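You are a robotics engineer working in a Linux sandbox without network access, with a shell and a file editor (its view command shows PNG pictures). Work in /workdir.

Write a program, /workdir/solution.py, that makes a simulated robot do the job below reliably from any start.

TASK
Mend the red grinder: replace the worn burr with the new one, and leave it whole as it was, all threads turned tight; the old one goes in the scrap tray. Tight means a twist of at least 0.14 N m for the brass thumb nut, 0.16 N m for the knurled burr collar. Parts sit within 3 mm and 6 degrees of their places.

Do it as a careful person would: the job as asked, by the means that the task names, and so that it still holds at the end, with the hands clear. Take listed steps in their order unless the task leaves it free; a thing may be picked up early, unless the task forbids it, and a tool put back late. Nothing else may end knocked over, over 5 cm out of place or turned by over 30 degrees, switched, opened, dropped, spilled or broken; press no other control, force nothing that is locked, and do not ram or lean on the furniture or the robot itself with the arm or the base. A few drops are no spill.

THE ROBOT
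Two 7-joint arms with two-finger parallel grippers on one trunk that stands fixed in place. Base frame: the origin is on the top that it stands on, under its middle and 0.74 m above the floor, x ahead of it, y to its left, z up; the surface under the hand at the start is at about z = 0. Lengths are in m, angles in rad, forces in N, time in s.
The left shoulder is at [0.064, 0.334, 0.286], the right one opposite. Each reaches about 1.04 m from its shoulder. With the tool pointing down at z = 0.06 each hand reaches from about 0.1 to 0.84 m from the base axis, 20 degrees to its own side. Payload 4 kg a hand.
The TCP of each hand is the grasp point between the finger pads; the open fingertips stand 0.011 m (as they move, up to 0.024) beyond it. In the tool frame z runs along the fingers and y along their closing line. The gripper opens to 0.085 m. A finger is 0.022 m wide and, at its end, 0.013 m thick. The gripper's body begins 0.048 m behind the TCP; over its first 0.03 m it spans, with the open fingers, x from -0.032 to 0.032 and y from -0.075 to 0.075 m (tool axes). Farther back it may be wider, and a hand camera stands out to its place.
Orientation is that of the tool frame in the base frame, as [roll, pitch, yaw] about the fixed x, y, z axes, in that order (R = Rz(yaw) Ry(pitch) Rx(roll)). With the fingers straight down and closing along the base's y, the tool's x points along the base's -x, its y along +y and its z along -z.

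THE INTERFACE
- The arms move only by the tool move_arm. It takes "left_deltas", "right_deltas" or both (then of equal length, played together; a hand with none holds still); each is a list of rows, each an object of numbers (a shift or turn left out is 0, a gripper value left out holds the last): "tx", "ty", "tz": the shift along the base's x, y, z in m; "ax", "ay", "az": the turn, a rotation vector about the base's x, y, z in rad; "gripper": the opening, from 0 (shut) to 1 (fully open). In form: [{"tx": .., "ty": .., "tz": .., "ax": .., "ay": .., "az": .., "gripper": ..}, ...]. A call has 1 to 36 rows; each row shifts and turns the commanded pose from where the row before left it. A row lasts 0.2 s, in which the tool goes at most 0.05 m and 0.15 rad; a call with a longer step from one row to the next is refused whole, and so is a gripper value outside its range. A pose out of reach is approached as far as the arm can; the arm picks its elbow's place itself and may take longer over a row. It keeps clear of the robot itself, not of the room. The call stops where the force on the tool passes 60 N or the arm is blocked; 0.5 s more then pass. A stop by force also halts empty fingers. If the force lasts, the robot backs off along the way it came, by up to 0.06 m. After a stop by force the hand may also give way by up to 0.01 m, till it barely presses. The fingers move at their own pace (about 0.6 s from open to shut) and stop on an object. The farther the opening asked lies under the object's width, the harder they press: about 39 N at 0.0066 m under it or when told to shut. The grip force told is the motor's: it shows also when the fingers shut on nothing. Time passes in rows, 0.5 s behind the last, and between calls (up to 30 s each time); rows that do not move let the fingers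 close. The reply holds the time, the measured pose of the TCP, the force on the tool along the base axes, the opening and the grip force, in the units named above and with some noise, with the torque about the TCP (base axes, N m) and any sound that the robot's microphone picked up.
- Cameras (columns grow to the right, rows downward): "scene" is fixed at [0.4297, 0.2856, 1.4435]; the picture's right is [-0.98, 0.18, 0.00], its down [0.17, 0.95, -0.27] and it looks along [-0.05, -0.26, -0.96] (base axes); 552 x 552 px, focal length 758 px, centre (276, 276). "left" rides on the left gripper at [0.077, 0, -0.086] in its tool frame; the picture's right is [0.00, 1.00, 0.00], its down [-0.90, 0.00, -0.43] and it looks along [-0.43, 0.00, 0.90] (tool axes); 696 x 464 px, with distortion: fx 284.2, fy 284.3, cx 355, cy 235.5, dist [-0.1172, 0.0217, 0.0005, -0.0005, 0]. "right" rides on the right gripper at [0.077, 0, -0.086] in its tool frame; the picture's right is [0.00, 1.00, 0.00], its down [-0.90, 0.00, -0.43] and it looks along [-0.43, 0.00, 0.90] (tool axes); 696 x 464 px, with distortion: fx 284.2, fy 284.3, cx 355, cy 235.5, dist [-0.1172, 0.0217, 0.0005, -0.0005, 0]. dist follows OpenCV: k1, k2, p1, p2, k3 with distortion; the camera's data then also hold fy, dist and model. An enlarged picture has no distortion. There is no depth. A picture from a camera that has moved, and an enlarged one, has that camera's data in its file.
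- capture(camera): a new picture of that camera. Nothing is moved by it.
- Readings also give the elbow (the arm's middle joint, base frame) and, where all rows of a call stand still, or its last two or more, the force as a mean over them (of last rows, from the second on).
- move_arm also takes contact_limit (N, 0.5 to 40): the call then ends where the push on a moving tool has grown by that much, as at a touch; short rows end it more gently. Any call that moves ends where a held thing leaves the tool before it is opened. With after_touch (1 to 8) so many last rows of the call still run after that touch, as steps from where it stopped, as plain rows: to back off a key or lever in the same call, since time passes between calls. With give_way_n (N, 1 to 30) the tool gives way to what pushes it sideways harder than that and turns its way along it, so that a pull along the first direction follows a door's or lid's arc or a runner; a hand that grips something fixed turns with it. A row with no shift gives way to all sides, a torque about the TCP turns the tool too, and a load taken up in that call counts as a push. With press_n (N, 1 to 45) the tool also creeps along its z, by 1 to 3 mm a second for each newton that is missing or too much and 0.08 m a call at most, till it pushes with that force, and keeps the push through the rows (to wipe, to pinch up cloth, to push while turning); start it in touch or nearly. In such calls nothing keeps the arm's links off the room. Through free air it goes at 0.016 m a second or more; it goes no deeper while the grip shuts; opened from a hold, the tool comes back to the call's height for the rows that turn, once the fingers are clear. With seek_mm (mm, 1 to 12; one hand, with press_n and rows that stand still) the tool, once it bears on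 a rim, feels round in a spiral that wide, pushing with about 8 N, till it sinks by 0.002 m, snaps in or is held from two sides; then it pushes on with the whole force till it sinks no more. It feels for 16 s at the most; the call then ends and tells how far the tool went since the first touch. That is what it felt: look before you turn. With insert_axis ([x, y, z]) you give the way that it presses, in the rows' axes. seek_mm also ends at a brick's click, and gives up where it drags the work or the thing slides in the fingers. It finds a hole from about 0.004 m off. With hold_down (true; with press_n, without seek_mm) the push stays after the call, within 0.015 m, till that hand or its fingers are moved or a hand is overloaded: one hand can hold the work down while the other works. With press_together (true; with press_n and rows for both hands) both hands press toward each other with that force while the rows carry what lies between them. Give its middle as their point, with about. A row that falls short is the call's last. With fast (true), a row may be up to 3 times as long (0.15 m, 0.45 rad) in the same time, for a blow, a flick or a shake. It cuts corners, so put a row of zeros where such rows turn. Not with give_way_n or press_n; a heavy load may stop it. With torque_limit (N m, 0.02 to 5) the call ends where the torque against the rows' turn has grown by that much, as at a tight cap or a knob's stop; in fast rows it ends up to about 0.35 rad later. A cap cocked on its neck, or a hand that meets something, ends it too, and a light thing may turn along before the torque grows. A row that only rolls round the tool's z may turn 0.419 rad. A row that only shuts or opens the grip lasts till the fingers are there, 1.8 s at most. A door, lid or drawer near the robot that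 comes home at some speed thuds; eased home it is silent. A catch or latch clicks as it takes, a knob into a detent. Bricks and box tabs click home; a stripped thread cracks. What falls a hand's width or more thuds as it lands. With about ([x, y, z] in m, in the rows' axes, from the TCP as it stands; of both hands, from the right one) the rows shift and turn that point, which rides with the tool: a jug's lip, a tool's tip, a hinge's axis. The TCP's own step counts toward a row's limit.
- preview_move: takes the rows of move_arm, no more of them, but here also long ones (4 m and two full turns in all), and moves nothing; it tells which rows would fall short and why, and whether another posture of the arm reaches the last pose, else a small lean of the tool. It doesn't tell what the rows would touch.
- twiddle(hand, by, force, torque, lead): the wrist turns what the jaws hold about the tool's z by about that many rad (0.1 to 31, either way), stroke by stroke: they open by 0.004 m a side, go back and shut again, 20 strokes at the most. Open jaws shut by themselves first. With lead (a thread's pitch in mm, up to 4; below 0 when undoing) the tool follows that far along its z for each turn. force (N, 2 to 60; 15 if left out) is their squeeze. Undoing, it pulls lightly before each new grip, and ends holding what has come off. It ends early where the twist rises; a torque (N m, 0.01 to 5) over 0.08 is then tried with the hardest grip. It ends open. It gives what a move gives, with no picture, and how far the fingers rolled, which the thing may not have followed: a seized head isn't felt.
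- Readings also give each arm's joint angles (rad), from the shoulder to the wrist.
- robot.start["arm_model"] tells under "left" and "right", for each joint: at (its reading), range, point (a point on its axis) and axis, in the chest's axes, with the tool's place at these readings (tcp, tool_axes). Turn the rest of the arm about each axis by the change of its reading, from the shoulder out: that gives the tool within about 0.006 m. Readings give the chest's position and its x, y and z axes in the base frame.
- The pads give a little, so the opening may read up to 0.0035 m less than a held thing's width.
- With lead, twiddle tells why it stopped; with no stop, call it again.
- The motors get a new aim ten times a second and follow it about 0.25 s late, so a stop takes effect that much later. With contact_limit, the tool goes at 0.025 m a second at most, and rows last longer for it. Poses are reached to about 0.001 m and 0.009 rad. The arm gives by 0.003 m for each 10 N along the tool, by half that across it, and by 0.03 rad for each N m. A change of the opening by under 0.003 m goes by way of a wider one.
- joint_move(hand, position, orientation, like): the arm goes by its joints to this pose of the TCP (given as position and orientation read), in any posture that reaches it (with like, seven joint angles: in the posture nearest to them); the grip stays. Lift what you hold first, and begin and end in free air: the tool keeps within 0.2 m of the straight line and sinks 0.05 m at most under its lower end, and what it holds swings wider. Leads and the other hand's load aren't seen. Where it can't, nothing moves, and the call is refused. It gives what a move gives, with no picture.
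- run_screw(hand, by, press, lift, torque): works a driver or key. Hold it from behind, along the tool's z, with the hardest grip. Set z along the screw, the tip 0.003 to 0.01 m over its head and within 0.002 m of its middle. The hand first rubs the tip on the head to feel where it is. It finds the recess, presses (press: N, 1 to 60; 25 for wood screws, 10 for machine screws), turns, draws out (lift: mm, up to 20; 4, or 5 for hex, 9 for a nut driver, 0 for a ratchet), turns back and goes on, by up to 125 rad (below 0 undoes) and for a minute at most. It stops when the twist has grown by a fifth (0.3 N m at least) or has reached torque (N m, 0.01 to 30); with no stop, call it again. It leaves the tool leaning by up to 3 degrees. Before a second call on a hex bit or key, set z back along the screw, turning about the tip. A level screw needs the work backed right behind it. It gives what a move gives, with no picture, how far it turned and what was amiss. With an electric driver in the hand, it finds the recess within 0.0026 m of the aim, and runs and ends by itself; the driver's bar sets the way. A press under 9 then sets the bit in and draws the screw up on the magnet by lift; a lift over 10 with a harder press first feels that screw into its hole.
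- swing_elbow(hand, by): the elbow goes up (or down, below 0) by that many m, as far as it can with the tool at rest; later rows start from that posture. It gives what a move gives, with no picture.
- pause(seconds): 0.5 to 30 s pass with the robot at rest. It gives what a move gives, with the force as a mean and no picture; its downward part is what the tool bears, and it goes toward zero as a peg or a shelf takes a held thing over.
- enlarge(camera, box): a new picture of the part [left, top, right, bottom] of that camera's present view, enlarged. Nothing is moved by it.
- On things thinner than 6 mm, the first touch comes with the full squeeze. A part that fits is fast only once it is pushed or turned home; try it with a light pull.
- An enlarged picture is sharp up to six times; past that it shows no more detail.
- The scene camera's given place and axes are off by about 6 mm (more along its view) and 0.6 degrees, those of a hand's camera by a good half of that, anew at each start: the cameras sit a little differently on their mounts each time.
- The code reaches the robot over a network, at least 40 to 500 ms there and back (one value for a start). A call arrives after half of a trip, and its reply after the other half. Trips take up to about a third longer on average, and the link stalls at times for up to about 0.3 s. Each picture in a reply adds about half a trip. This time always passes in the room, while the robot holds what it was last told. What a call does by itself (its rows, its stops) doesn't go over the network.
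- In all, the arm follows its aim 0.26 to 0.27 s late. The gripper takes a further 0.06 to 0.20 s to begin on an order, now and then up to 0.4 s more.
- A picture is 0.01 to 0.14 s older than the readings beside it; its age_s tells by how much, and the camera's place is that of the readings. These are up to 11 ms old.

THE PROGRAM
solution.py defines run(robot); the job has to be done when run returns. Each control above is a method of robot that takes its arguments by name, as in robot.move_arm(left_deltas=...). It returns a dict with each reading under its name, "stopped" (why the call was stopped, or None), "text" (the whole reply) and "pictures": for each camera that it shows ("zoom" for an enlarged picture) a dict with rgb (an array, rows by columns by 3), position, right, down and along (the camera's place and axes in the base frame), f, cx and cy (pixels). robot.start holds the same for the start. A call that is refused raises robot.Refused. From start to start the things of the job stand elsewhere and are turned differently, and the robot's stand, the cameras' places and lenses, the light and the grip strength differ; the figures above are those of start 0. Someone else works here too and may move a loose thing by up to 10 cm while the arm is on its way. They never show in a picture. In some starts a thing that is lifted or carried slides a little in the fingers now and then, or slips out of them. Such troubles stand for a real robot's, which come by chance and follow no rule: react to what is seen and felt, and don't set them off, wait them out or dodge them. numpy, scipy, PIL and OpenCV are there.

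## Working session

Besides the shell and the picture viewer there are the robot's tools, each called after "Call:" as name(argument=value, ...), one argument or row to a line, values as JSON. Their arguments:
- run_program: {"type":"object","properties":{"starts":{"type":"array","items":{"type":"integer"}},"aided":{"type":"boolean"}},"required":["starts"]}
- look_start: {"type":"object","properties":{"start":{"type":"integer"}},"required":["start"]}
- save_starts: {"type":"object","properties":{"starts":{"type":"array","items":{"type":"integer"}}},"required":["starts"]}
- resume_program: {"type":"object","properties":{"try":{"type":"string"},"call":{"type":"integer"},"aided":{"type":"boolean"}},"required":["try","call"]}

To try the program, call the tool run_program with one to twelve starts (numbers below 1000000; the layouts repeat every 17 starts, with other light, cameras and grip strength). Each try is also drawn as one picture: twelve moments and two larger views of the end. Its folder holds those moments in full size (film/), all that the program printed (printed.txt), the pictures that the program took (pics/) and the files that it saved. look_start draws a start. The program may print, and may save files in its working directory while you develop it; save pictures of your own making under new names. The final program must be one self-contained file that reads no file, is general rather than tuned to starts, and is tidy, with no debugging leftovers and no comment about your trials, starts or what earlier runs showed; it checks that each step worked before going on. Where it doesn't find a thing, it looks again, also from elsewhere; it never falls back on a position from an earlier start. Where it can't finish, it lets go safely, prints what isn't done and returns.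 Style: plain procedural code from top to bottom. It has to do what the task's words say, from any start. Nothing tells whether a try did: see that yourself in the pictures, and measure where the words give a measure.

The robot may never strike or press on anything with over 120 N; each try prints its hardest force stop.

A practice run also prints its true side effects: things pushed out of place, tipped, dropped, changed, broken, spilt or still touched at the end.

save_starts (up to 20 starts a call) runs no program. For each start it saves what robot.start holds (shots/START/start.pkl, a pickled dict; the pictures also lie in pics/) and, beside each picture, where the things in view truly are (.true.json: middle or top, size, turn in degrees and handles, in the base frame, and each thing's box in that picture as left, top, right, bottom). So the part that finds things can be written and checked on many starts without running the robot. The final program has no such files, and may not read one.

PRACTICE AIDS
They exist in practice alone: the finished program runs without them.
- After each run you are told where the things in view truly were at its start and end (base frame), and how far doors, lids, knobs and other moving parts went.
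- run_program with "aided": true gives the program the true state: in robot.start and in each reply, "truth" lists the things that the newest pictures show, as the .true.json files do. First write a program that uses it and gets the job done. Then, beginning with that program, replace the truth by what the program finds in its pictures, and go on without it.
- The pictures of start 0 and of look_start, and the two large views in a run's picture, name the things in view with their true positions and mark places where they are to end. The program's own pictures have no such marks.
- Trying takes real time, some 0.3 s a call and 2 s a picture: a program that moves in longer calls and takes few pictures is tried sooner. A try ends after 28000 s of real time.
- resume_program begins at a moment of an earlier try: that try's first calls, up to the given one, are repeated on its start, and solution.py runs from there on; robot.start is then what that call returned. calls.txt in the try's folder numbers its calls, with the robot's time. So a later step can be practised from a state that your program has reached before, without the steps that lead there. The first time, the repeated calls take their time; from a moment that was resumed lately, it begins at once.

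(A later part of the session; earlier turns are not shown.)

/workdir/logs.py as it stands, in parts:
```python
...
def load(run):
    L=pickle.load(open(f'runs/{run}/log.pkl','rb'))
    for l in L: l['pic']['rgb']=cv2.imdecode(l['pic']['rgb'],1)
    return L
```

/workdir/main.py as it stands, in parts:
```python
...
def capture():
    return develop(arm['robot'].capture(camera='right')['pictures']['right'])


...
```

```bash
cd /workdir && cut -c1-210 runs/013_start0/out.txt
```

```text
   1    2.7  > go_home
   3    7.7  > find_grinder
   6    9.2     see_axis #2 0.68 <grinder [446.9, -141.2, -1.6] t0>  0.7s
   6    9.2  > calibrate
   9   13.9     calibrate #3 0.71 <grinder [448.5, -139.4, -1.3] t0>  0.8s
  13   17.6     calibrate #5 0.73 <grinder [448.6, -139.3, -1.4] t0>  0.7s
  16   22.8     calibrate #6 0.70 <grinder [445.4, -141.2, -1.0] t0>  0.7s
  20   28.2     calibrate #8 0.65 <grinder [443.5, -137.8, -1.0] t0>  0.6s
  24   32.0     calibrate #10 0.72 <grinder [443.4, -138.2, -1.3] t0>  0.7s
  24   32.0  < calibrate [{},{},{}]
  27   37.8    examine #12 0.84 <new burr [298.1, 37.9, -0.0] t0> err [-0.9, -0.1, -0.0] t0 0.9s
  27   37.8    colour new burr [0.014000000432133675, 0.03799999877810478, -0.004000000189989805] True
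  27   37.8  > remove funnel
  27   37.8   > find funnel
  29   44.4      see_axis #13 0.75 <grinder [446.3, -137.8, 0.1] t0>  0.6s
  30   44.4      examine_axis #14 0.89 <funnel [446.2, -137.6, 195.2] t0> err [0.2, 0.5, 0.2] t0 0.2s
  30   44.4      colour funnel [-1.1490000486373901, 0.1289999932050705, 0.11100000143051147] True
  30   44.4   < find <funnel [446.2, -137.6, 195.2] t0>
  30   44.4   > take_off <funnel [446.2, -137.6, 195.2] t0>
  33   49.3      close_on [0.4453, -0.1364, 0.2445] F [-0.2, -0.3, -0.2] M -0.02 o 0.0806 j7 0.297
  36   56.7   < take_off True
  36   56.7   > park
  36   56.7    > free_spot
  37   56.7    < free_spot [[0.47, -0.3, 0.0],-2.700]
  39   60.1      set_down [0.4706, -0.2998, 0.0493] F [0.1, 0.1, 0.9] M 0.01 o 0.0596 j7 0.485 stopped in row 13 (right hand): the force on the tool changed by as much as was asked; the commanded pose now lies 
  41   65.5   > find funnel
  43   66.7      examine #15 0.84 <funnel [470.7, -299.9, 0.0] t0> err [-0.3, 0.0, 0.0] t0 2.7s
  43   66.7      colour funnel [-0.6420000195503235, 0.006000000052154064, -0.004999999888241291] True
  43   66.7   < find <funnel [470.7, -299.9, 0.0] t0>
  43   66.7  > remove collar
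  43   66.7   > find collar
  45   72.1      see_axis #16 0.68 <grinder [446.4, -137.5, 0.2] t0>  0.4s
  46   72.1      examine_axis #17 0.78 <collar [446.3, -137.4, 140.2] t0> err [0.3, 0.6, 0.2] t0 0.2s
  46   72.1      colour collar [-1.8009999990463257, 0.3009999990463257, 0.2770000100135803] True
  46   72.1   < find <collar [446.3, -137.4, 140.2] t0>
  46   72.1   > take_off <collar [446.3, -137.4, 140.2] t0>
  49   78.2      close_on [0.4459, -0.1379, 0.1944] F [0.4, -0.1, -0.2] M 0.02 o 0.0806 j7 -1.761
  52   86.8      comes_free [0.446, -0.1373, 0.1957] F [-2.5, 4.8, -5.61] M -0.03 o 0.0594 j7 1.26
  59  100.3      comes_free [0.4467, -0.1375, 0.1969] F [1.16, -2.76, -7.46] M 0.01 o 0.0597 j7 1.361
  64  112.4      comes_free [0.4466, -0.1376, 0.1978] F [3.1, 1.47, -5.33] M 0.03 o 0.0592 j7 1.295
  68  123.9      comes_free [0.4462, -0.1372, 0.2002] F [0.36, 0.24, -2.06] M 0.02 o 0.0596 j7 1.417
  69  125.4      comes_free [0.446, -0.1382, 0.2023] F [0.24, -0.01, -2.51] M 0.03 o 0.0596 j7 1.421
  70  127.0      comes_free [0.4459, -0.1384, 0.2131] F [0.1, 0.3, -1.5] M 0.02 o 0.0596 j7 1.422
  71  131.3   < take_off True
  71  131.3   > park
  71  131.3    > free_spot
  72  131.3    < free_spot [[0.61, -0.3, 0.0],-2.400]
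  73  131.3      travel [0.4456, -0.1375, 0.2603] F [0.2, -0.4, -0.1] M -0.01 o 0.0 j7 1.477 stopped in row 1 (right hand): the held thing left the tool; the commanded pose is now the measured one
The collar slipped out of the fingers.
  73  132.4   > find collar
  76  135.4      examine_axis #18 0.74 <collar [446.1, -137.7, 142.7] t0> err [0.1, 0.3, -0.3] t0 0.1s
  76  135.4      colour collar [-1.5789999961853027, 0.3160000145435333, 0.41100001335144043] True
  76  135.4   < find <collar [446.1, -137.7, 142.7] t0>
  76  135.4   > take_off <collar [446.1, -137.7, 142.7] t0>
  79  144.1      close_on [0.4467, -0.1374, 0.198] F [0.5, 0.2, 0.3] M 0.0 o 0.0804 j7 -2.136
  82  155.9      comes_free [0.4467, -0.137, 0.2004] F [3.05, 2.21, -4.06] M -0.01 o 0.0592 j7 1.255
  83  157.5      comes_free [0.4467, -0.137, 0.2024] F [1.82, 3.92, -4.24] M 0.02 o 0.0592 j7 1.26
  84  159.1      comes_free [0.4454, -0.138, 0.2143] F [-0.6, 0.1, -2.2] M -0.01 o 0.0592 j7 1.26
  85  163.4   < take_off True
  85  163.4   > park
  85  163.4    > free_spot
  86  163.4    < free_spot [[0.61, -0.3, 0.0],-2.400]
  88  167.8      set_down [0.6097, -0.299, 0.0545] F [-0.5, -1.1, -2.2] M -0.02 o 0.0592 j7 0.042 stopped in row 13 (right hand): the force on the tool changed by as much as was asked; the commanded pose now li
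  90  173.6   > find collar
  92  174.7      examine #19 0.74 <collar [612.3, -296.5, -0.0] t0> err [0.3, -0.5, -0.0] t0 1.0s
  92  174.7      colour collar [-0.8479999899864197, 0.027000000700354576, 0.014999999664723873] True
  92  174.7   < find <collar [612.3, -296.5, -0.0] t0>
  92  174.7  > remove nut
  92  174.7   > find nut
  94  178.3      see_axis #20 0.72 <grinder [444.5, -134.9, 0.2] t0>  0.1s
  95  178.3      examine_axis #21 0.80 <nut [444.7, -134.8, 175.7] t0> err [-0.4, 0.2, 0.2] t0 0.1s
  95  178.3      colour nut [-1.2200000286102295, 0.3059999942779541, 1.2760000228881836] True
  95  178.3   < find <nut [444.7, -134.8, 175.7] t0>
  95  178.3   > take_off <nut [444.7, -134.8, 175.7] t0>
  98  184.6      close_on [0.4445, -0.1341, 0.2014] F [-0.1, 0.2, -0.7] M 0.0 o 0.0406 j7 -2.25
 103  194.4      comes_free [0.4446, -0.1347, 0.2033] F [1.08, 4.55, -6.19] M -0.02 o 0.0203 j7 1.173
 107  205.1      comes_free [0.4445, -0.1347, 0.2037] F [-2.0, 3.1, -3.99] M -0.03 o 0.0192 j7 1.265
 108  206.7      comes_free [0.4446, -0.135, 0.2038] F [-0.75, 3.42, -9.85] M 0.06 o 0.0192 j7 1.269
 113  218.2      comes_free [0.4446, -0.1347, 0.2037] F [0.13, 1.37, -7.54] M -0.02 o 0.0192 j7 1.384
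 118  229.6      comes_free [0.4442, -0.1345, 0.2053] F [-1.98, 1.05, -8.6] M 0.01 o 0.0192 j7 1.325
 124  242.3      comes_free [0.4437, -0.1361, 0.2047] F [-3.72, 3.18, -8.24] M -0.03 o 0.0191 j7 1.264
 128  252.8      comes_free [0.4452, -0.1375, 0.207] F [0.02, -4.19, -5.97] M -0.03 o 0.0191 j7 1.377
 132  263.5      comes_free [0.4451, -0.1372, 0.2072] F [-0.47, -3.87, -7.79] M 0.02 o 0.0191 j7 1.309
 136  274.1      comes_free [0.4451, -0.1373, 0.2085] F [-2.61, -4.83, -3.88] M -0.02 o 0.0191 j7 1.429
 137  275.7      comes_free [0.445, -0.1373, 0.2085] F [0.43, -3.8, -8.45] M -0.03 o 0.0191 j7 1.428
 142  287.4      comes_free [0.4454, -0.1368, 0.2084] F [-3.38, -4.74, -4.36] M 0.01 o 0.0192 j7 1.333
 143  289.0      comes_free [0.4452, -0.1369, 0.2084] F [-1.94, -2.42, -10.69] M 0.02 o 0.0192 j7 1.337
 147  300.2      comes_free [0.4455, -0.1346, 0.2128] F [-0.36, -0.3, -0.11] M 0.01 o 0.0197 j7 1.267
 148  301.7      comes_free [0.4453, -0.1356, 0.2157] F [0.07, 0.21, -0.27] M 0.01 o 0.0197 j7 1.271
 149  303.3      comes_free [0.4458, -0.1356, 0.2254] F [0.6, -0.1, -1.0] M 0.01 o 0.0197 j7 1.285
 150  305.9   < take_off True
 150  305.9   > park
 150  305.9    > free_spot
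 151  305.9    < free_spot [[0.39, 0.02, 0.0],-2.400]
 153  310.2      set_down [0.3881, 0.0199, 0.0273] F [-1.1, 0.0, 0.5] M -0.01 o 0.0197 j7 -0.771 stopped in row 13 (right hand): the force on the tool changed by as much as was asked; the commanded pose now lie
 155  315.5   > find nut
 157  316.7      examine #22 0.83 <nut [388.7, 20.5, 0.0] t0> err [-0.4, 0.5, -0.5] t0 0.4s
 157  316.7      colour nut [-0.8790000081062317, 0.3140000104904175, 1.184999942779541] True
 157  316.7   < find <nut [388.7, 20.5, 0.0] t0>
 157  316.7  > remove worn burr
 157  316.7   > find worn burr
 159  319.4      see_axis #23 0.74 <grinder [444.0, -136.8, 0.1] t0>  0.1s
 160  319.4      examine_axis #24 0.87 <worn burr [444.1, -136.7, 151.3] t0> err [0.2, -0.7, -0.7] t0 0.1s
 160  319.4      colour worn burr [-1.5049999952316284, 0.574999988079071, 0.765999972820282] True
 160  319.4   < find <worn burr [444.1, -136.7, 151.3] t0>
 160  319.4   > take_off <worn burr [444.1, -136.7, 151.3] t0>
 163  322.3      close_on [0.4452, -0.1361, 0.1749] F [0.3, -0.3, -0.1] M -0.02 o 0.0546 j7 -0.288
 166  330.4   < take_off True
 166  330.4   > scrap
 170  335.6      set_down [0.1569, 0.1036, 0.0272] F [0.6, 0.1, 0.3] M 0.0 o 0.0338 j7 -1.271 stopped in row 12 (right hand): the force on the tool changed by as much as was asked; the commanded pose now lies o
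 172  340.7   > find worn burr
 174  342.3      examine #26 0.80 <worn burr [156.4, 103.3, 4.0] t0> err [-0.6, -0.7, 0.0] t0 0.6s
 174  342.3      colour worn burr [-1.6469999551773071, 0.6309999823570251, 1.246999979019165] True
 174  342.3   < find <worn burr [156.4, 103.3, 4.0] t0>
 174  342.3  > fit new burr
 174  342.3   > find new burr
 176  345.0      examine #27 0.83 <new burr [298.6, 38.2, -0.0] t0> err [-0.4, 0.2, -0.0] t0 0.6s
 176  345.0      colour new burr [-0.3720000088214874, 0.014999999664723873, -0.023000000044703484] True
 176  345.0   < find <new burr [298.6, 38.2, -0.0] t0>
 176  345.0   > pick <new burr [298.6, 38.2, -0.0] t0> [0.299, 0.038, 0.024, -3.0, 0.0]
 179  348.1      pick #28 0.84 <new burr [298.6, 38.2, 0.0] t0> err [-0.4, 0.2, 0.0] t0 0.1s
 181  349.1      close_on [0.2983, 0.0366, 0.0234] F [0.1, -1.0, -0.5] M -0.01 o 0.054 j7 -1.443
 184  354.9   < pick True
 184  354.9   > seat new burr
 186  358.1      see_axis #29 0.71 <grinder [444.0, -136.7, 0.1] t0>  0.1s
 187  358.1      see_held #30 0.79 <new burr [444.1, -137.0, 206.8] t0> err [0.2, -0.0, -0.2] t0 0.1s
 188  358.1      seat [0.444, -0.1379, 0.212] F [-0.5, 0.6, -0.9] M 0.01 o 0.0334 j7 -0.211
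 192  362.9      seat [0.4441, -0.1372, 0.1753] F [-1.4, 1.0, 0.5] M -0.05 o 0.0334 j7 -0.264 stopped in row 29 (right hand): the force on the tool changed by as much as was asked; the commanded pose now lies o
 193  369.2      see_held #31 0.72 <new burr [443.2, -138.5, 150.7] t2> err [-0.7, -1.3, -1.3] t0 0.1s
 193  369.2   < seat True
 195  372.0   > find new burr
 197  373.1      see_axis #32 0.71 <grinder [443.8, -136.8, 0.2] t0>  0.1s
 198  373.1      examine_axis #33 0.74 <new burr [444.0, -137.4, 151.3] t0> err [-0.0, -0.4, -0.7] t0 0.1s
 198  373.1      colour new burr [-0.8320000171661377, 0.02800000086426735, -0.04100000113248825] True
 198  373.1   < find <new burr [444.0, -137.4, 151.3] t0>
 198  373.1  > fit nut
 198  373.1   > find nut
 200  375.9      examine #34 0.85 <nut [388.6, 20.0, 0.0] t0> err [-0.4, 0.0, -0.5] t0 0.4s
 200  375.9      colour nut [-0.8619999885559082, 0.3179999887943268, 1.1979999542236328] True
 200  375.9   < find <nut [388.6, 20.0, 0.0] t0>
 200  375.9   > pick <nut [388.6, 20.0, 0.0] t0> [0.389, 0.02, 0.026, -2.4, 0.0]
 203  378.9      pick #35 0.86 <nut [388.5, 20.2, 0.1] t0> err [-0.5, 0.2, -0.4] t0 0.1s
 205  379.9      close_on [0.3879, 0.0199, 0.0274] F [-0.3, -0.3, -0.1] M 0.0 o 0.0402 j7 -0.731
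 208  385.6   < pick True
 208  385.6   > seat nut
 210  389.8      see_axis #36 0.61 <grinder [444.2, -136.8, -0.2] t0>  0.1s
 211  389.8      see_held #37 0.87 <nut [444.5, -137.0, 205.5] t1> err [0.4, -0.0, -1.0] t1 0.1s
 212  389.8      seat [0.4445, -0.1358, 0.2165] F [1.0, -0.4, 0.3] M -0.01 o 0.0193 j7 1.314
 215  393.6      seat [0.4445, -0.1366, 0.2082] F [0.1, 0.1, 1.7] M -0.02 o 0.0193 j7 1.309 stopped in row 9 (right hand): the force on the tool changed by as much as was asked; the commanded pose now lies on t
 216  396.0      see_held #38 0.86 <nut [443.6, -136.2, 182.8] t0> err [-0.5, 0.7, 0.3] t0 0.1s
 216  396.0   < seat True
 216  396.0   > screw_down nut
 217  396.0      screw_down [0.444, -0.1362, 0.2077] F [2.4, -1.3, -0.8] M 0.0 o 0.0193 j7 -1.025
 221  406.4      screw_down [0.444, -0.1369, 0.2065] F [0.5, -3.8, -0.3] M 0.04 o 0.019 j7 -1.025
 225  416.5      screw_down [0.444, -0.1367, 0.2057] F [-1.8, -5.8, -0.3] M 0.01 o 0.0195 j7 -1.037
 228  425.5      screw_down [0.4441, -0.1379, 0.2044] F [-1.0, -7.1, 0.5] M 0.02 o 0.0193 j7 -1.03
 233  436.7      screw_down [0.4441, -0.1364, 0.2051] F [-3.4, -2.8, -0.8] M 0.03 o 0.0196 j7 -1.028
 240  449.8      screw_down [0.444, -0.1368, 0.2043] F [1.0, -1.8, -0.6] M 0.0 o 0.0191 j7 -1.026
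 244  459.9      screw_down [0.4441, -0.1372, 0.2027] F [2.3, -3.9, -0.2] M -0.04 o 0.0191 j7 -1.033
 250  472.3      screw_down [0.4441, -0.1372, 0.2023] F [0.1, -3.3, 0.2] M 0.01 o 0.0195 j7 -1.031
 256  484.4      screw_down [0.4443, -0.137, 0.2018] F [-2.6, -5.3, -0.3] M 0.0 o 0.0193 j7 -0.688
 257  487.3      screw_down [0.4441, -0.137, 0.2017] F [-3.0, -2.6, -0.4] M 0.02 o 0.0193 j7 -1.257
 262  497.7      screw_down [0.4434, -0.1366, 0.2018] F [-0.9, 0.3, 0.3] M -0.13 o 0.019 j7 -0.944 stopped in row 34 (right hand): the torque grew by the amount asked; the commanded pose is now the measured one
 263  506.1      screw_down [0.4434, -0.1366, 0.2018] F [-0.5, -0.1, 0.6] M 0.17 o 0.019 j7 -0.948
 264  506.9      screw_down [0.4434, -0.1366, 0.2018] F [0.6, -0.2, 0.4] M 0.22 o 0.019 j7 -0.967
 265  507.6      screw_down [0.4434, -0.1366, 0.2018] F [-1.4, -1.1, 1.0] M 0.14 o 0.019 j7 -0.979
 266  508.4      screw_down [0.4434, -0.1366, 0.2017] F [-0.7, -0.6, 0.4] M 0.15 o 0.019 j7 -0.998
 267  509.2      screw_down [0.4434, -0.1366, 0.2017] F [0.0, 0.9, -0.2] M 0.2 o 0.019 j7 -1.018
 268  509.9      screw_down [0.4434, -0.1366, 0.2017] F [0.6, -0.1, 0.2] M 0.27 o 0.0194 j7 -1.03
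 269  510.7      screw_down [0.4434, -0.1366, 0.2017] F [0.0, -0.2, 0.1] M 0.2 o 0.0194 j7 -1.049
 270  511.5      screw_down [0.4434, -0.1366, 0.2017] F [0.6, 2.1, -0.5] M 0.31 o 0.0194 j7 -1.059
 272  514.7   < screw_down True
 272  514.7   > find nut
 274  515.9      see_axis #39 0.70 <grinder [443.9, -136.9, 0.1] t0>  0.1s
 275  515.9      examine_axis #40 0.84 <nut [444.1, -136.9, 176.2] t0> err [0.0, 0.1, 0.7] t0 0.1s
 275  515.9      colour nut [-1.7690000534057617, 0.32199999690055847, 1.4140000343322754] True
 275  515.9   < find <nut [444.1, -136.9, 176.2] t0>
 275  515.9  > fit collar
 275  515.9   > find collar
 277  519.1      examine #41 0.76 <collar [612.2, -296.4, -0.0] t0> err [0.2, -0.4, -0.0] t0 1.0s
 277  519.1      colour collar [-0.9419999718666077, 0.027000000700354576, 0.01600000075995922] True
 277  519.1   < find <collar [612.2, -296.4, -0.0] t0>
 277  519.1   > pick <collar [612.2, -296.4, -0.0] t0> [0.612, -0.296, 0.055, -2.4, 0.0]
 280  522.9      pick #42 0.79 <collar [612.0, -296.5, -0.0] t0> err [0.1, -0.5, -0.0] t0 0.1s
 282  523.9      close_on [0.6119, -0.2975, 0.055] F [-0.1, 0.1, 0.8] M -0.03 o 0.0808 j7 0.108
 286  533.1   < pick True
 286  533.1   > seat collar
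 288  537.0      see_axis #43 0.62 <grinder [443.9, -136.8, -0.1] t0>  0.1s
 289  537.0      see_held #44 0.77 <collar [442.4, -138.5, 210.7] t0> err [-0.6, -0.3, -0.3] t0 0.1s
 290  537.0      seat [0.444, -0.1375, 0.2106] F [-0.4, 0.7, -2.7] M -0.03 o 0.0593 j7 1.326
 293  542.5      seat [0.4439, -0.1365, 0.1984] F [0.5, -0.4, -2.8] M -0.13 o 0.0593 j7 1.312 stopped in row 10 (right hand): the force on the tool changed by as much as was asked; the commanded pose now lies o
 294  545.1      see_held #45 0.71 <collar [443.9, -136.7, 143.1] t0> err [0.0, 0.3, 0.1] t0 0.1s
 294  545.1   < seat True
 294  545.1   > screw_down collar
 295  545.1      screw_down [0.4443, -0.1366, 0.1973] F [1.3, -4.4, -5.2] M 0.02 o 0.0593 j7 -0.998
 299  556.6      screw_down [0.4443, -0.1379, 0.1965] F [3.3, -1.1, 1.3] M 0.02 o 0.059 j7 -0.99
 303  567.2      screw_down [0.4442, -0.1369, 0.1953] F [2.6, 2.3, -0.1] M 0.01 o 0.0597 j7 -0.307
 304  569.9      screw_down [0.4441, -0.137, 0.195] F [3.0, 1.8, -0.6] M 0.16 o 0.0597 j7 -1.332
 309  581.4      screw_down [0.4444, -0.1369, 0.195] F [-1.1, 0.2, 0.9] M -0.15 o 0.0596 j7 1.084 stopped in row 3 (right hand): the torque grew by the amount asked; the commanded pose is now the measured one
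 310  582.7      screw_down [0.4444, -0.1369, 0.195] F [0.3, 0.0, -0.1] M 0.25 o 0.0596 j7 1.077
 311  583.5      screw_down [0.4444, -0.1369, 0.195] F [0.0, -0.5, -0.2] M 0.28 o 0.0596 j7 1.059
 312  584.2      screw_down [0.4444, -0.1369, 0.195] F [0.9, 0.4, 0.2] M 0.26 o 0.0596 j7 1.045
 313  585.0      screw_down [0.4444, -0.1369, 0.195] F [-0.3, -0.5, 0.5] M 0.26 o 0.0596 j7 1.028
 314  585.8      screw_down [0.4444, -0.1369, 0.1949] F [0.9, -0.2, 0.6] M 0.28 o 0.0596 j7 1.014
 315  586.6      screw_down [0.4443, -0.1369, 0.1949] F [0.3, 0.0, -0.3] M 0.29 o 0.0596 j7 0.995
 316  587.3      screw_down [0.4443, -0.1369, 0.1949] F [-0.3, 0.8, 0.8] M 0.31 o 0.0596 j7 0.979
 318  590.4   < screw_down True
 318  590.4   > find collar
 320  591.5      see_axis #46 0.71 <grinder [443.9, -136.9, -0.1] t0>  0.2s
 321  591.5      examine_axis #47 0.83 <collar [444.0, -136.8, 139.9] t0> err [-0.0, 0.2, -0.1] t0 0.1s
 321  591.5      colour collar [-1.4769999980926514, 0.1679999977350235, 0.10199999809265137] True
 321  591.5   < find <collar [444.0, -136.8, 139.9] t0>
 321  591.5  > fit funnel
 321  591.5   > find funnel
 323  596.2      examine #48 0.85 <funnel [470.3, -300.0, 0.0] t0> err [-0.7, 0.0, 0.0] t0 1.5s
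 323  596.2      colour funnel [-0.7549999952316284, 0.007000000216066837, -0.006000000052154064] True
 323  596.2   < find <funnel [470.3, -300.0, 0.0] t0>
 323  596.2   > pick <funnel [470.3, -300.0, 0.0] t0> [0.47, -0.3, 0.048, -2.7, 0.0]
 326  600.0      pick #49 0.87 <funnel [470.5, -300.1, 0.1] t0> err [-0.5, -0.1, 0.1] t0 0.1s
 328  601.0      close_on [0.4708, -0.3008, 0.05] F [-0.5, -0.1, 1.1] M -0.01 o 0.08 j7 -0.463
 331  609.2   < pick True
 331  609.2   > seat funnel
 333  612.0      see_axis #50 0.66 <grinder [443.9, -137.0, -0.2] t0>  0.3s
 334  612.0      see_held #51 0.76 <funnel [443.7, -137.4, 226.8] t0> err [-0.3, 0.5, -0.2] t0 0.1s
 335  612.0      seat [0.4427, -0.1374, 0.2593] F [0.0, -0.4, -0.4] M -0.01 o 0.0596 j7 -0.281
 337  615.1      seat [0.4446, -0.1374, 0.2441] F [-1.0, 2.0, -0.3] M -0.02 o 0.0596 j7 -0.291 stopped in row 13 (right hand): the force on the tool changed by as much as was asked; the commanded pose now lies 
 338  618.2      see_held #52 0.76 <funnel [444.3, -137.4, 195.4] t0> err [-0.6, -0.5, 0.4] t0 0.1s
 338  618.2   < seat True
 340  620.7   > find funnel
 342  621.9      see_axis #53 0.70 <grinder [443.9, -136.7, 0.1] t0>  0.3s
 343  621.9      examine_axis #54 0.87 <funnel [444.4, -137.4, 195.1] t0> err [-0.6, -0.3, 0.1] t0 0.1s
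 343  621.9      colour funnel [-1.156000018119812, 0.10100000351667404, 0.06400000303983688] True
 343  621.9   < find <funnel [444.4, -137.4, 195.1] t0>
 343  621.9  > remove worn burr
 343  621.9   > find worn burr
 345  626.2      examine #55 0.83 <worn burr [156.6, 103.6, 4.0] t0> err [-0.4, -0.5, 0.0] t0 0.5s
 345  626.2      colour worn burr [-1.718999981880188, 0.6349999904632568, 1.246999979019165] True
 345  626.2   < find <worn burr [156.6, 103.6, 4.0] t0>
The grinder is mended, and the worn burr is in the scrap tray.
 345  626.2  > withdraw
 347  629.6  END minelbow 0.4866 wall 1078 mount [-2.124, -0.328, -1.802, 2.554, 0.653, 4.433] bias [-0.149, -0.827, 0.0] [76.852, -0.095, -86.135] heading 354.0
```

```bash
cd /workdir && cut -c1-210 runs/013_start11/out.txt
```

```text
   1    3.7  > go_home
   3   15.6  > find_grinder
   6   17.2     see_axis #2 0.71 <grinder [308.6, -192.5, 1.4] t0>  0.7s
   6   17.2  > calibrate
   9   22.1     calibrate #3 0.73 <grinder [308.6, -198.0, 1.1] t0>  0.7s
  13   26.1     calibrate #5 0.76 <grinder [308.7, -197.9, 1.1] t0>  0.7s
  16   31.6     calibrate #6 0.57 <grinder [313.2, -189.0, 1.2] t0>  0.7s
  20   37.6     calibrate #8 0.38 <grinder [321.9, -194.5, -6.2] t0>  0.6s
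  20   37.6  > find_grinder
  23   43.3     see_axis #10 0.72 <grinder [308.6, -192.7, 1.4] t0>  0.6s
  23   43.3  > calibrate
  26   47.9     calibrate #11 0.73 <grinder [308.6, -198.2, 1.0] t0>  0.6s
  30   51.8     calibrate #13 0.76 <grinder [308.9, -197.9, 1.1] t0>  0.6s
  33   57.2     calibrate #14 0.65 <grinder [313.5, -188.8, 1.3] t0>  0.6s
  37   63.0     calibrate #16 0.38 <grinder [321.6, -192.5, -7.0] t0>  0.6s
  37   63.0  > find_grinder
  40   68.6     see_axis #18 0.72 <grinder [308.6, -192.6, 1.3] t0>  0.6s
  40   68.6  > calibrate
  43   73.3     calibrate #19 0.73 <grinder [308.9, -198.1, 1.0] t0>  0.6s
  47   77.4     calibrate #21 0.77 <grinder [308.9, -197.7, 1.2] t0>  0.7s
  50   82.9     calibrate #22 0.69 <grinder [313.3, -189.1, 1.3] t0>  0.7s
  54   88.7     calibrate #24 0.38 <grinder [321.6, -192.2, -6.5] t0>  0.5s
Stopped: the camera could not be calibrated on the grinder. Not done: take off the funnel, take off the collar, take off the nut, take off the worn burr, fit the new burr, fit the nut, fit the collar, fit the f
  54   88.7  > withdraw
  56   91.6  END minelbow 0.6943 wall 133 mount [0.0, 0.0, 0.0, 0.0, 0.0, 0.0] bias [0.0, 0.0, 0.0] [76.5, 0.38, -86.2] heading 0.0
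```

```bash
cd /workdir && cat > tr.py <<'E'
import pickle,sys
L=pickle.load(open(sys.argv[1]+'/log2.pkl','rb'))['log']
last=None
for i,p in enumerate(L):
    t=p['truth'].get('red grinder')
    if t and (t['centre'],t['turn'])!=last:
        last=(t['centre'],t['turn']); print(i,p['call'],t['centre'],t['turn'],t.get('tilt'))
E
python3 - <<'E'
import pickle
L=pickle.load(open('/workdir/runs/013_start0/log2.pkl','rb'))['log']
print(L[20]['truth']['red grinder'])
E
python3 tr.py runs/013_start0; echo; python3 tr.py runs/013_start5; cut -c1-200 runs/013_start5/out.txt | grep -E "comes_free|screw_down|close_on"
```

```text
{'name': 'red grinder', 'centre': [0.436, -0.104, 0.093], 'size': [0.12, 0.187, 0.186], 'yaw': -165.0, 'tilt': 0, 'foot_top_z': [0.0, 0.186]}

  33   59.0      close_on [0.4753, -0.277, 0.2452] F [1.0, -1.1, -0.5] M -0.03 o 0.08 j7 0.686
  49   89.4      close_on [0.4768, -0.2782, 0.1934] F [-0.1, -1.1, 0.0] M -0.05 o 0.0802 j7 -1.358
  56  102.1      comes_free [0.4748, -0.278, 0.1963] F [1.21, 5.36, -9.51] M 0.07 o 0.0592 j7 1.555
  60  113.2      comes_free [0.4747, -0.2774, 0.1974] F [-0.39, 4.2, -6.38] M 0.02 o 0.06 j7 1.674
  64  125.3      comes_free [0.4749, -0.2776, 0.1979] F [-0.8, 2.19, -5.89] M 0.02 o 0.0601 j7 1.616
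  68  136.1      comes_free [0.4748, -0.2782, 0.1998] F [-1.42, 3.43, -3.31] M 0.01 o 0.0598 j7 1.752
  69  137.7      comes_free [0.4746, -0.2781, 0.2017] F [-1.46, 4.27, -3.52] M 0.01 o 0.0598 j7 1.756
  70  139.3      comes_free [0.4748, -0.278, 0.2138] F [0.5, 0.2, -2.4] M 0.0 o 0.0598 j7 1.761
  84  164.8      close_on [0.4759, -0.278, 0.2013] F [0.0, 0.7, 0.5] M -0.01 o 0.0411 j7 -1.73
  87  172.6      comes_free [0.4758, -0.2779, 0.2022] F [-3.27, -0.27, -6.32] M 0.0 o 0.0194 j7 1.585
  93  185.1      comes_free [0.475, -0.2781, 0.2029] F [-4.45, 0.99, -7.07] M 0.02 o 0.0193 j7 1.717
  97  195.8      comes_free [0.4753, -0.2783, 0.2047] F [-3.64, 2.6, -5.18] M -0.01 o 0.0194 j7 1.663
 101  206.8      comes_free [0.4749, -0.2778, 0.2051] F [-3.64, 0.96, -7.62] M -0.02 o 0.019 j7 1.792
 107  220.1      comes_free [0.4752, -0.2781, 0.2059] F [-0.16, 4.81, -9.03] M 0.0 o 0.0192 j7 1.693
 111  231.1      comes_free [0.4746, -0.278, 0.207] F [-2.74, 4.06, -5.66] M 0.01 o 0.0195 j7 1.621
 116  242.6      comes_free [0.4753, -0.2786, 0.2072] F [-1.36, 3.38, -10.19] M -0.01 o 0.0192 j7 1.749
 123  256.3      comes_free [0.4749, -0.2783, 0.2077] F [-0.67, 4.58, -8.43] M 0.02 o 0.0192 j7 1.644
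 131  271.2      comes_free [0.4745, -0.278, 0.2084] F [-1.43, 3.61, -5.41] M 0.0 o 0.0193 j7 1.775
 137  284.2      comes_free [0.4762, -0.2782, 0.2123] F [-0.55, 0.09, 1.48] M 0.01 o 0.0192 j7 1.709
 138  285.8      comes_free [0.4763, -0.2782, 0.2142] F [-0.09, 0.26, -0.24] M 0.02 o 0.0192 j7 1.71
 139  287.4      comes_free [0.4758, -0.2784, 0.2235] F [0.1, 0.0, 0.1] M -0.03 o 0.0192 j7 1.723
 153  307.4      close_on [0.476, -0.2782, 0.1757] F [0.5, 0.4, 0.4] M 0.04 o 0.0544 j7 0.211
 171  335.9      close_on [0.2906, -0.0776, 0.0228] F [0.9, -0.2, -0.2] M -0.01 o 0.0539 j7 -1.272
 191  363.1      close_on [0.3096, -0.2405, 0.0265] F [-0.5, 0.4, 0.7] M 0.0 o 0.0407 j7 -0.457
 202  379.1   > screw_down nut
 203  379.1      screw_down [0.4748, -0.2786, 0.2084] F [2.6, -2.8, -2.1] M 0.02 o 0.0192 j7 -0.78
 209  392.1      screw_down [0.4749, -0.2782, 0.2072] F [-1.0, -4.3, 0.4] M 0.0 o 0.0189 j7 -0.78
 213  402.4      screw_down [0.475, -0.2785, 0.2058] F [-1.0, -5.7, 0.0] M 0.01 o 0.0192 j7 -0.777
 218  414.0      screw_down [0.4748, -0.2785, 0.2056] F [-1.5, -1.4, 0.1] M 0.02 o 0.0192 j7 -0.778
 222  424.5      screw_down [0.4748, -0.2785, 0.2047] F [-3.8, -3.5, 1.0] M 0.01 o 0.019 j7 -0.78
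 229  437.8      screw_down [0.4749, -0.2781, 0.2042] F [-1.8, -1.1, 1.5] M -0.04 o 0.0192 j7 -0.777
 233  448.2      screw_down [0.4747, -0.2787, 0.2028] F [-1.5, -4.6, 1.4] M -0.01 o 0.019 j7 -0.771
 237  458.5      screw_down [0.4747, -0.2787, 0.202] F [-0.4, -3.6, 0.4] M -0.05 o 0.0193 j7 -0.778
 242  470.0      screw_down [0.4752, -0.2788, 0.2023] F [-0.7, -3.2, 1.0] M -0.01 o 0.0193 j7 -0.459
 243  473.1      screw_down [0.4749, -0.2787, 0.2022] F [1.4, -2.1, -0.3] M -0.06 o 0.0193 j7 -1.04
 248  483.4      screw_down [0.4748, -0.278, 0.2019] F [0.2, -0.7, 0.2] M -0.16 o 0.0194 j7 -0.679 stopped in row 34 (right hand): the torque grew by the amount asked; the commanded pose is now the me
 249  491.8      screw_down [0.4748, -0.278, 0.2019] F [-0.2, -1.1, -0.1] M 0.14 o 0.0194 j7 -0.686
 250  492.6      screw_down [0.4748, -0.278, 0.2019] F [-0.1, -0.7, -0.3] M 0.16 o 0.0194 j7 -0.707
 251  493.4      screw_down [0.4748, -0.278, 0.2019] F [-1.2, 2.4, -0.7] M 0.26 o 0.0194 j7 -0.716
 252  494.2      screw_down [0.4748, -0.278, 0.2019] F [0.3, -0.6, 0.1] M 0.2 o 0.0194 j7 -0.733
 253  495.0      screw_down [0.4748, -0.278, 0.2019] F [0.1, 0.0, 0.8] M 0.18 o 0.0196 j7 -0.75
 254  495.8      screw_down [0.4748, -0.278, 0.2019] F [0.3, 1.3, 0.4] M 0.14 o 0.0196 j7 -0.764
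 255  496.6      screw_down [0.4748, -0.278, 0.2019] F [-2.9, -1.3, 1.3] M 0.26 o 0.0196 j7 -0.778
 256  497.4      screw_down [0.4749, -0.278, 0.2019] F [-1.8, -1.0, 0.7] M 0.18 o 0.0196 j7 -0.796
 257  498.2      screw_down [0.4749, -0.278, 0.2019] F [-0.1, 0.6, 0.6] M 0.26 o 0.0196 j7 -0.812
 258  499.0      screw_down [0.4749, -0.278, 0.2019] F [-1.2, 0.0, 1.1] M 0.21 o 0.0196 j7 -0.827
 259  499.9      screw_down [0.4749, -0.278, 0.2019] F [0.0, -0.7, -0.3] M 0.31 o 0.0196 j7 -0.843
 261  503.1   < screw_down True
 271  513.1      close_on [0.3898, -0.1419, 0.0554] F [0.1, -0.4, -0.2] M -0.01 o 0.0803 j7 -0.66
 284  536.0   > screw_down collar
 285  536.0      screw_down [0.4747, -0.2784, 0.1965] F [-1.9, -5.7, -5.4] M 0.02 o 0.0598 j7 -0.806
 289  547.1      screw_down [0.4746, -0.2781, 0.1956] F [-5.6, -3.1, 0.2] M 0.02 o 0.0599 j7 -0.803
 293  557.7      screw_down [0.4749, -0.2781, 0.1956] F [0.3, -2.7, 3.0] M -0.01 o 0.0601 j7 -0.127
 294  560.4      screw_down [0.4747, -0.2782, 0.1953] F [-1.0, 0.0, 0.2] M 0.25 o 0.0601 j7 -1.19
 297  570.6      screw_down [0.4749, -0.2782, 0.1957] F [-0.9, -0.5, 1.4] M -0.26 o 0.0595 j7 1.396 stopped in row 3 (right hand): the torque grew by the amount asked; the commanded pose is now the me
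 298  571.8      screw_down [0.4749, -0.2782, 0.1957] F [0.7, 0.4, 0.0] M 0.11 o 0.0595 j7 1.395
 299  572.6      screw_down [0.4748, -0.2782, 0.1957] F [1.9, 2.0, 0.9] M 0.28 o 0.0595 j7 1.374
 300  573.4      screw_down [0.4748, -0.2782, 0.1957] F [0.7, -0.5, -0.3] M 0.29 o 0.0595 j7 1.356
 301  574.2      screw_down [0.4748, -0.2782, 0.1957] F [-0.6, -2.7, -0.4] M 0.13 o 0.0595 j7 1.339
 302  575.0      screw_down [0.4748, -0.2782, 0.1957] F [1.0, 0.0, -0.9] M 0.31 o 0.0595 j7 1.325
 303  575.9      screw_down [0.4748, -0.2782, 0.1956] F [1.2, -0.1, 0.5] M 0.15 o 0.0595 j7 1.307
 304  576.7      screw_down [0.4749, -0.2782, 0.1956] F [-0.8, -2.8, 1.5] M -0.02 o 0.0595 j7 1.288
 305  577.5      screw_down [0.4749, -0.2782, 0.1956] F [-0.3, 1.0, -0.2] M 0.33 o 0.0593 j7 1.269
 306  578.3      screw_down [0.4748, -0.2782, 0.1956] F [1.1, 1.7, -0.4] M 0.28 o 0.0593 j7 1.255
 307  579.1      screw_down [0.4748, -0.2782, 0.1955] F [-0.9, 0.0, 0.6] M 0.5 o 0.0593 j7 1.244
 309  582.4   < screw_down True
 319  592.9      close_on [0.5885, -0.3981, 0.0473] F [-1.1, -0.6, 0.9] M 0.02 o 0.0801 j7 0.14Traceback (most recent call last):
  File "/workdir/tr.py", line 6, in <module>
    if t and (t['centre'],t['turn'])!=last:
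                          ~^^^^^^^^
KeyError: 'turn'
Traceback (most recent call last):
  File "/workdir/tr.py", line 6, in <module>
    if t and (t['centre'],t['turn'])!=last:
                          ~^^^^^^^^
KeyError: 'turn'
```

View /workdir/runs/013_start0/film.png

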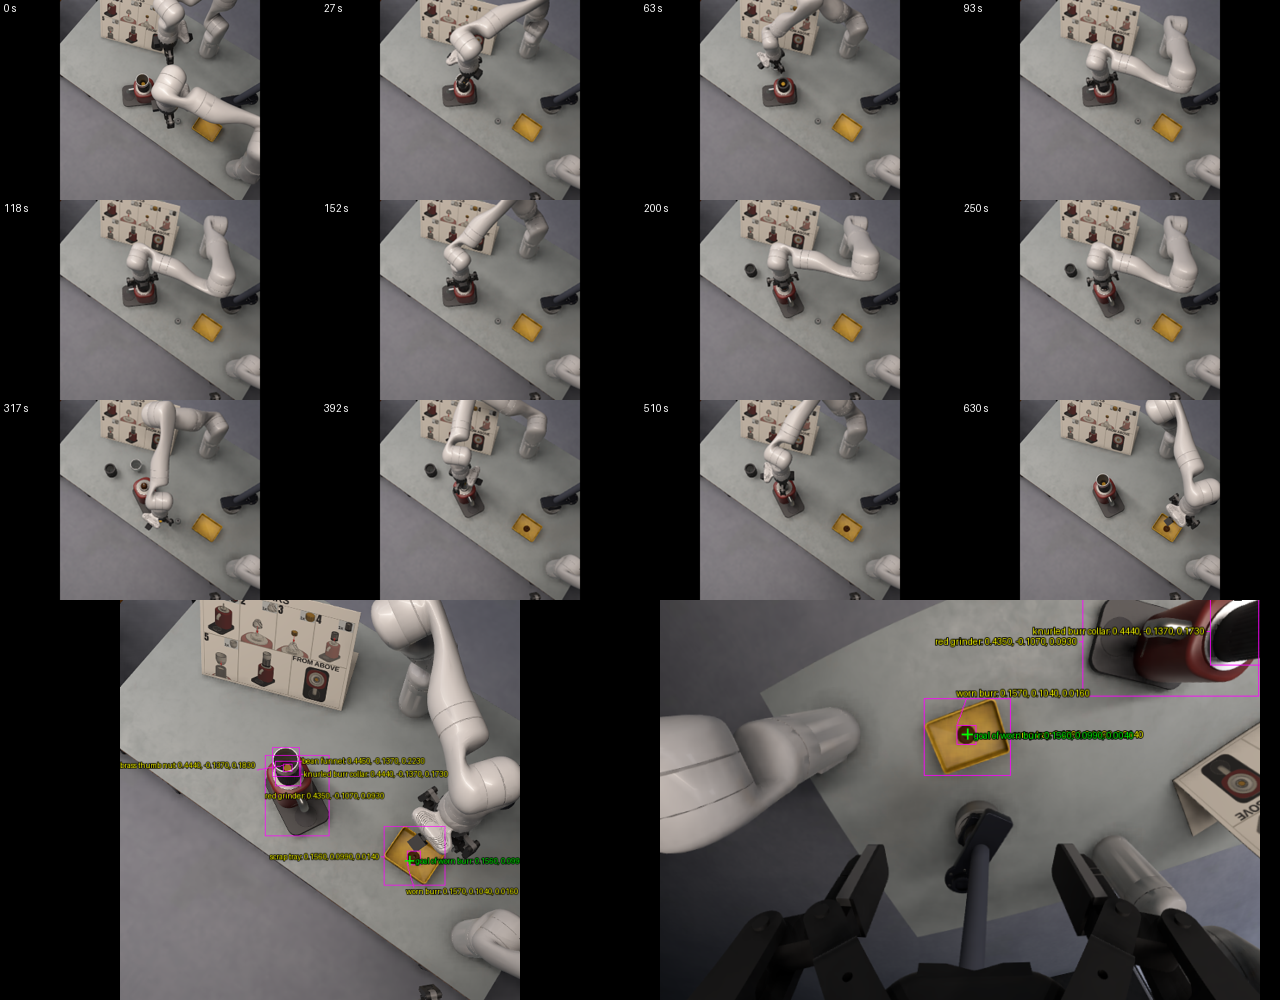

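```bash
cd /workdir && sed -i "s/t\['turn'\]/t['yaw']/g" tr.py && python3 tr.py runs/013_start0; echo; python3 tr.py runs/013_start5; sed -n 66,90p runs/013_start0/calls.txt | cut -c1-260; python3 - <<'E'
import pickle
L=pickle.load(open('/workdir/runs/013_start0/log2.pkl','rb'))['log']
for i in (16,17,18,19,20): print(i,L[i]['call'],L[i]['truth']['knurled burr collar'])
E
```

```text
0 3 [0.478, -0.14, 0.093] 86.0 0
19 92 [0.436, -0.104, 0.093] -165.0 0
22 157 [0.435, -0.107, 0.093] -163.0 0

0 3 [0.499, -0.257, 0.093] 131.0 0
21 147 [0.498, -0.257, 0.093] 132.0 0
66 120.3 s move_arm
67 123.9 s move_arm
68 125.4 s move_arm
69 127.0 s move_arm
70 128.8 s move_arm
71 131.3 s move_arm
72 131.7 s preview_move
73 132.4 s move_arm
74 134.0 s move_arm
75 135.4 s move_arm
76 135.4 s enlarge
77 136.9 s move_arm
78 144.1 s move_arm
79 150.0 s move_arm
80 151.7 s move_arm
81 155.9 s move_arm
82 157.5 s move_arm
83 159.1 s move_arm
84 160.8 s move_arm
85 163.4 s move_arm
86 163.8 s preview_move
87 167.8 s move_arm
88 171.1 s move_arm
89 172.4 s move_arm
90 173.6 s move_arm
16 45 {'name': 'knurled burr collar', 'centre': [0.446, -0.138, 0.173], 'size': [0.06, 0.06, 0.066], 'yaw': 86.0, 'tilt': 0, 'foot_top_z': [0.14, 0.206]}
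17 46 {'name': 'knurled burr collar', 'centre': [0.446, -0.138, 0.173], 'size': [0.06, 0.06, 0.066], 'yaw': 86.0, 'tilt': 0, 'foot_top_z': [0.14, 0.206]}
18 76 {'name': 'knurled burr collar', 'centre': [0.446, -0.138, 0.176], 'size': [0.06, 0.06, 0.066], 'yaw': -54.0, 'tilt': 0, 'foot_top_z': [0.143, 0.209]}
19 92 {'name': 'knurled burr collar', 'centre': [0.612, -0.296, 0.033], 'size': [0.06, 0.06, 0.066], 'yaw': -9.0, 'tilt': 0, 'foot_top_z': [0.0, 0.066]}
20 94 {'name': 'knurled burr collar', 'centre': [0.612, -0.296, 0.033], 'size': [0.06, 0.06, 0.066], 'yaw': -9.0, 'tilt': 0, 'foot_top_z': [0.0, 0.066]}
```

```bash
cd /workdir && cat > solution.py <<'E'
import numpy as np
def run(robot):
    def tr(r):
        return [(t['name'][:7],t['centre'],t['yaw'],t['tilt']) for t in r.get('truth',[]) if t['name'] in('red grinder','knurled burr collar')]
    print(tr(robot.capture(camera='right')))
    for i in range(12):
        r=robot.move_arm(right_deltas=[dict(az=0.35,tz=0.35*0.0015/6.283)])
        print(i,r['right_position'][2],r['right_force'],r['right_ft_torque'][2],r['right_opening'],r['stopped'],[x[2] for x in tr(robot.capture(camera='right'))], r['text'].split('chest axes')[-1][60:200].strip()[:80])
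E
```

```text
(no output)
```

Call:
resume_program(
  try="runs/013_start0",
  call=80,
  aided=true,
)

```text
start 0: the program ran to its end; ended at 163 s after 25 calls; force stops 0; side effects: gr collar is still touched; picture: runs/014_start0/film.png
truly, at the start (base frame, m): red grinder middle [0.478, -0.14, 0.093], turned 86.0 degrees; new burr middle [0.299, 0.038, 0.012], turned -159.0 degrees; bean funnel middle [0.446, -0.138, 0.223], turned 86.0 degrees; brass thumb nut middle [0.446, -0.138, 0.183], turned 86.0 degrees; knurled burr collar middle [0.446, -0.138, 0.173], turned 86.0 degrees; scrap top [0.156, 0.099, 0.004], turned 135.0 degrees
truly, at the end (base frame, m): red grinder middle [0.459, -0.109, 0.093], turned 152.0 degrees; new burr middle [0.299, 0.038, 0.012], turned -159.0 degrees; bean funnel middle [0.47, -0.299, 0.028], turned 65.0 degrees; brass thumb nut middle [0.445, -0.137, 0.183], turned 152.0 degrees; knurled burr collar middle [0.445, -0.137, 0.178], turned 32.0 degrees; scrap top [0.156, 0.099, 0.004], turned 135.0 degrees; leaflet middle [0.418, -0.519, 0.133], turned 154.0 degrees; scrap tray middle [0.156, 0.099, 0.014], turned 135.0 degrees
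[('red gri', [0.478, -0.14, 0.093], 86.0, 0), ('knurled', [0.446, -0.138, 0.176], -57.0, 0)]
0 0.197 [-1.6, 1.2, 0.3] -0.44 0.0593 None [90.0, -51.0] 
1 0.1971 [-3.2, -2.2, -0.6] -0.97 0.0601 None [96.0, -45.0] 
2 0.1976 [-2.3, -2.1, 0.2] -0.76 0.0586 None [100.0, -41.0] 
3 0.1975 [-3.5, -3.0, 0.3] -0.73 0.0599 None [106.0, -35.0] 
4 0.1978 [-1.2, -1.9, -0.1] -0.77 0.0596 None [111.0, -30.0] 
5 0.1975 [0.9, 0.1, 0.0] -0.87 0.0603 None [117.0, -24.0] 
6 0.1976 [-3.1, 0.5, 0.4] -0.62 0.0595 None [123.0, -18.0] 
7 0.1968 [-0.5, -2.1, 1.3] -0.84 0.0595 None [128.0, -13.0] 
8 0.1971 [-2.0, 0.6, 0.2] -0.41 0.0591 None [136.0, -5.0] 
9 0.197 [-0.9, 1.7, 0.7] -0.8 0.06 None [144.0, 3.0] 
10 0.1997 [-0.1, 0.2, -2.8] -0.03 0.06 None [152.0, 12.0] 
11 0.1997 [-0.9, 0.7, -2.4] 0.0 0.06 None [152.0, 32.0]
```

```bash
cd /workdir && cat > solution.py <<'E'
import numpy as np
def run(robot):
    def tr(r):
        return [(t['centre'][2],t['yaw']) for t in r.get('truth',[]) if t['name'] in('red grinder','knurled burr collar')]
    for i in range(7):
        r=robot.move_arm(right_deltas=[dict(tz=0.001),{},{}])
        print(i,r['right_position'][2],r['right_mean force'],r['right_ft_torque'][2],r['stopped'],tr(robot.capture(camera='right')))
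    for i in range(4):
        r=robot.move_arm(right_deltas=[dict(az=0.1),{},{}])
        print(i,r['right_position'][2],r['right_mean force'],r['right_ft_torque'][2],r['stopped'],tr(robot.capture(camera='right')))
E
```

```text
(no output)
```

Call:
resume_program(
  try="runs/013_start0",
  call=80,
  aided=true,
)

```text
start 0: the program ran to its end; ended at 164 s after 22 calls; force stops 0; side effects: gr collar is still touched; picture: runs/015_start0/film.png
truly, at the start (base frame, m): red grinder middle [0.478, -0.14, 0.093], turned 86.0 degrees; new burr middle [0.299, 0.038, 0.012], turned -159.0 degrees; bean funnel middle [0.446, -0.138, 0.223], turned 86.0 degrees; brass thumb nut middle [0.446, -0.138, 0.183], turned 86.0 degrees; knurled burr collar middle [0.446, -0.138, 0.173], turned 86.0 degrees; scrap top [0.156, 0.099, 0.004], turned 135.0 degrees
truly, at the end (base frame, m): red grinder middle [0.478, -0.14, 0.093], turned 86.0 degrees; new burr middle [0.299, 0.038, 0.012], turned -159.0 degrees; bean funnel middle [0.47, -0.299, 0.028], turned 65.0 degrees; brass thumb nut middle [0.446, -0.138, 0.183], turned 86.0 degrees; knurled burr collar middle [0.446, -0.138, 0.184], turned -34.0 degrees; scrap top [0.156, 0.099, 0.004], turned 135.0 degrees; leaflet middle [0.418, -0.519, 0.133], turned 154.0 degrees; scrap tray middle [0.156, 0.099, 0.014], turned 135.0 degrees
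0 0.1973 [0.82, 0.43, -1.41] -0.05 None [(0.093, 86.0), (0.176, -57.0)]
1 0.1995 [0.27, 0.13, -0.59] -0.02 None [(0.093, 86.0), (0.178, -57.0)]
2 0.201 [-0.12, 0.21, -2.13] -0.03 None [(0.093, 86.0), (0.18, -57.0)]
3 0.2024 [-0.03, 0.6, -2.44] 0.01 None [(0.093, 86.0), (0.181, -57.0)]
4 0.2022 [0.48, -0.18, -2.69] 0.0 None [(0.093, 86.0), (0.181, -57.0)]
5 0.2033 [-0.07, -0.11, -2.49] -0.03 None [(0.093, 86.0), (0.182, -57.0)]
6 0.2045 [0.01, 0.21, -2.4] 0.02 None [(0.093, 86.0), (0.183, -57.0)]
0 0.2037 [-0.13, -0.07, -2.44] -0.04 None [(0.093, 86.0), (0.183, -51.0)]
1 0.2045 [-0.04, 0.16, -2.28] -0.02 None [(0.093, 86.0), (0.183, -46.0)]
2 0.2042 [0.36, 0.05, -2.36] 0.0 None [(0.093, 86.0), (0.183, -40.0)]
3 0.2052 [-0.18, 0.01, -2.6] -0.01 None [(0.093, 86.0), (0.184, -34.0)]
```

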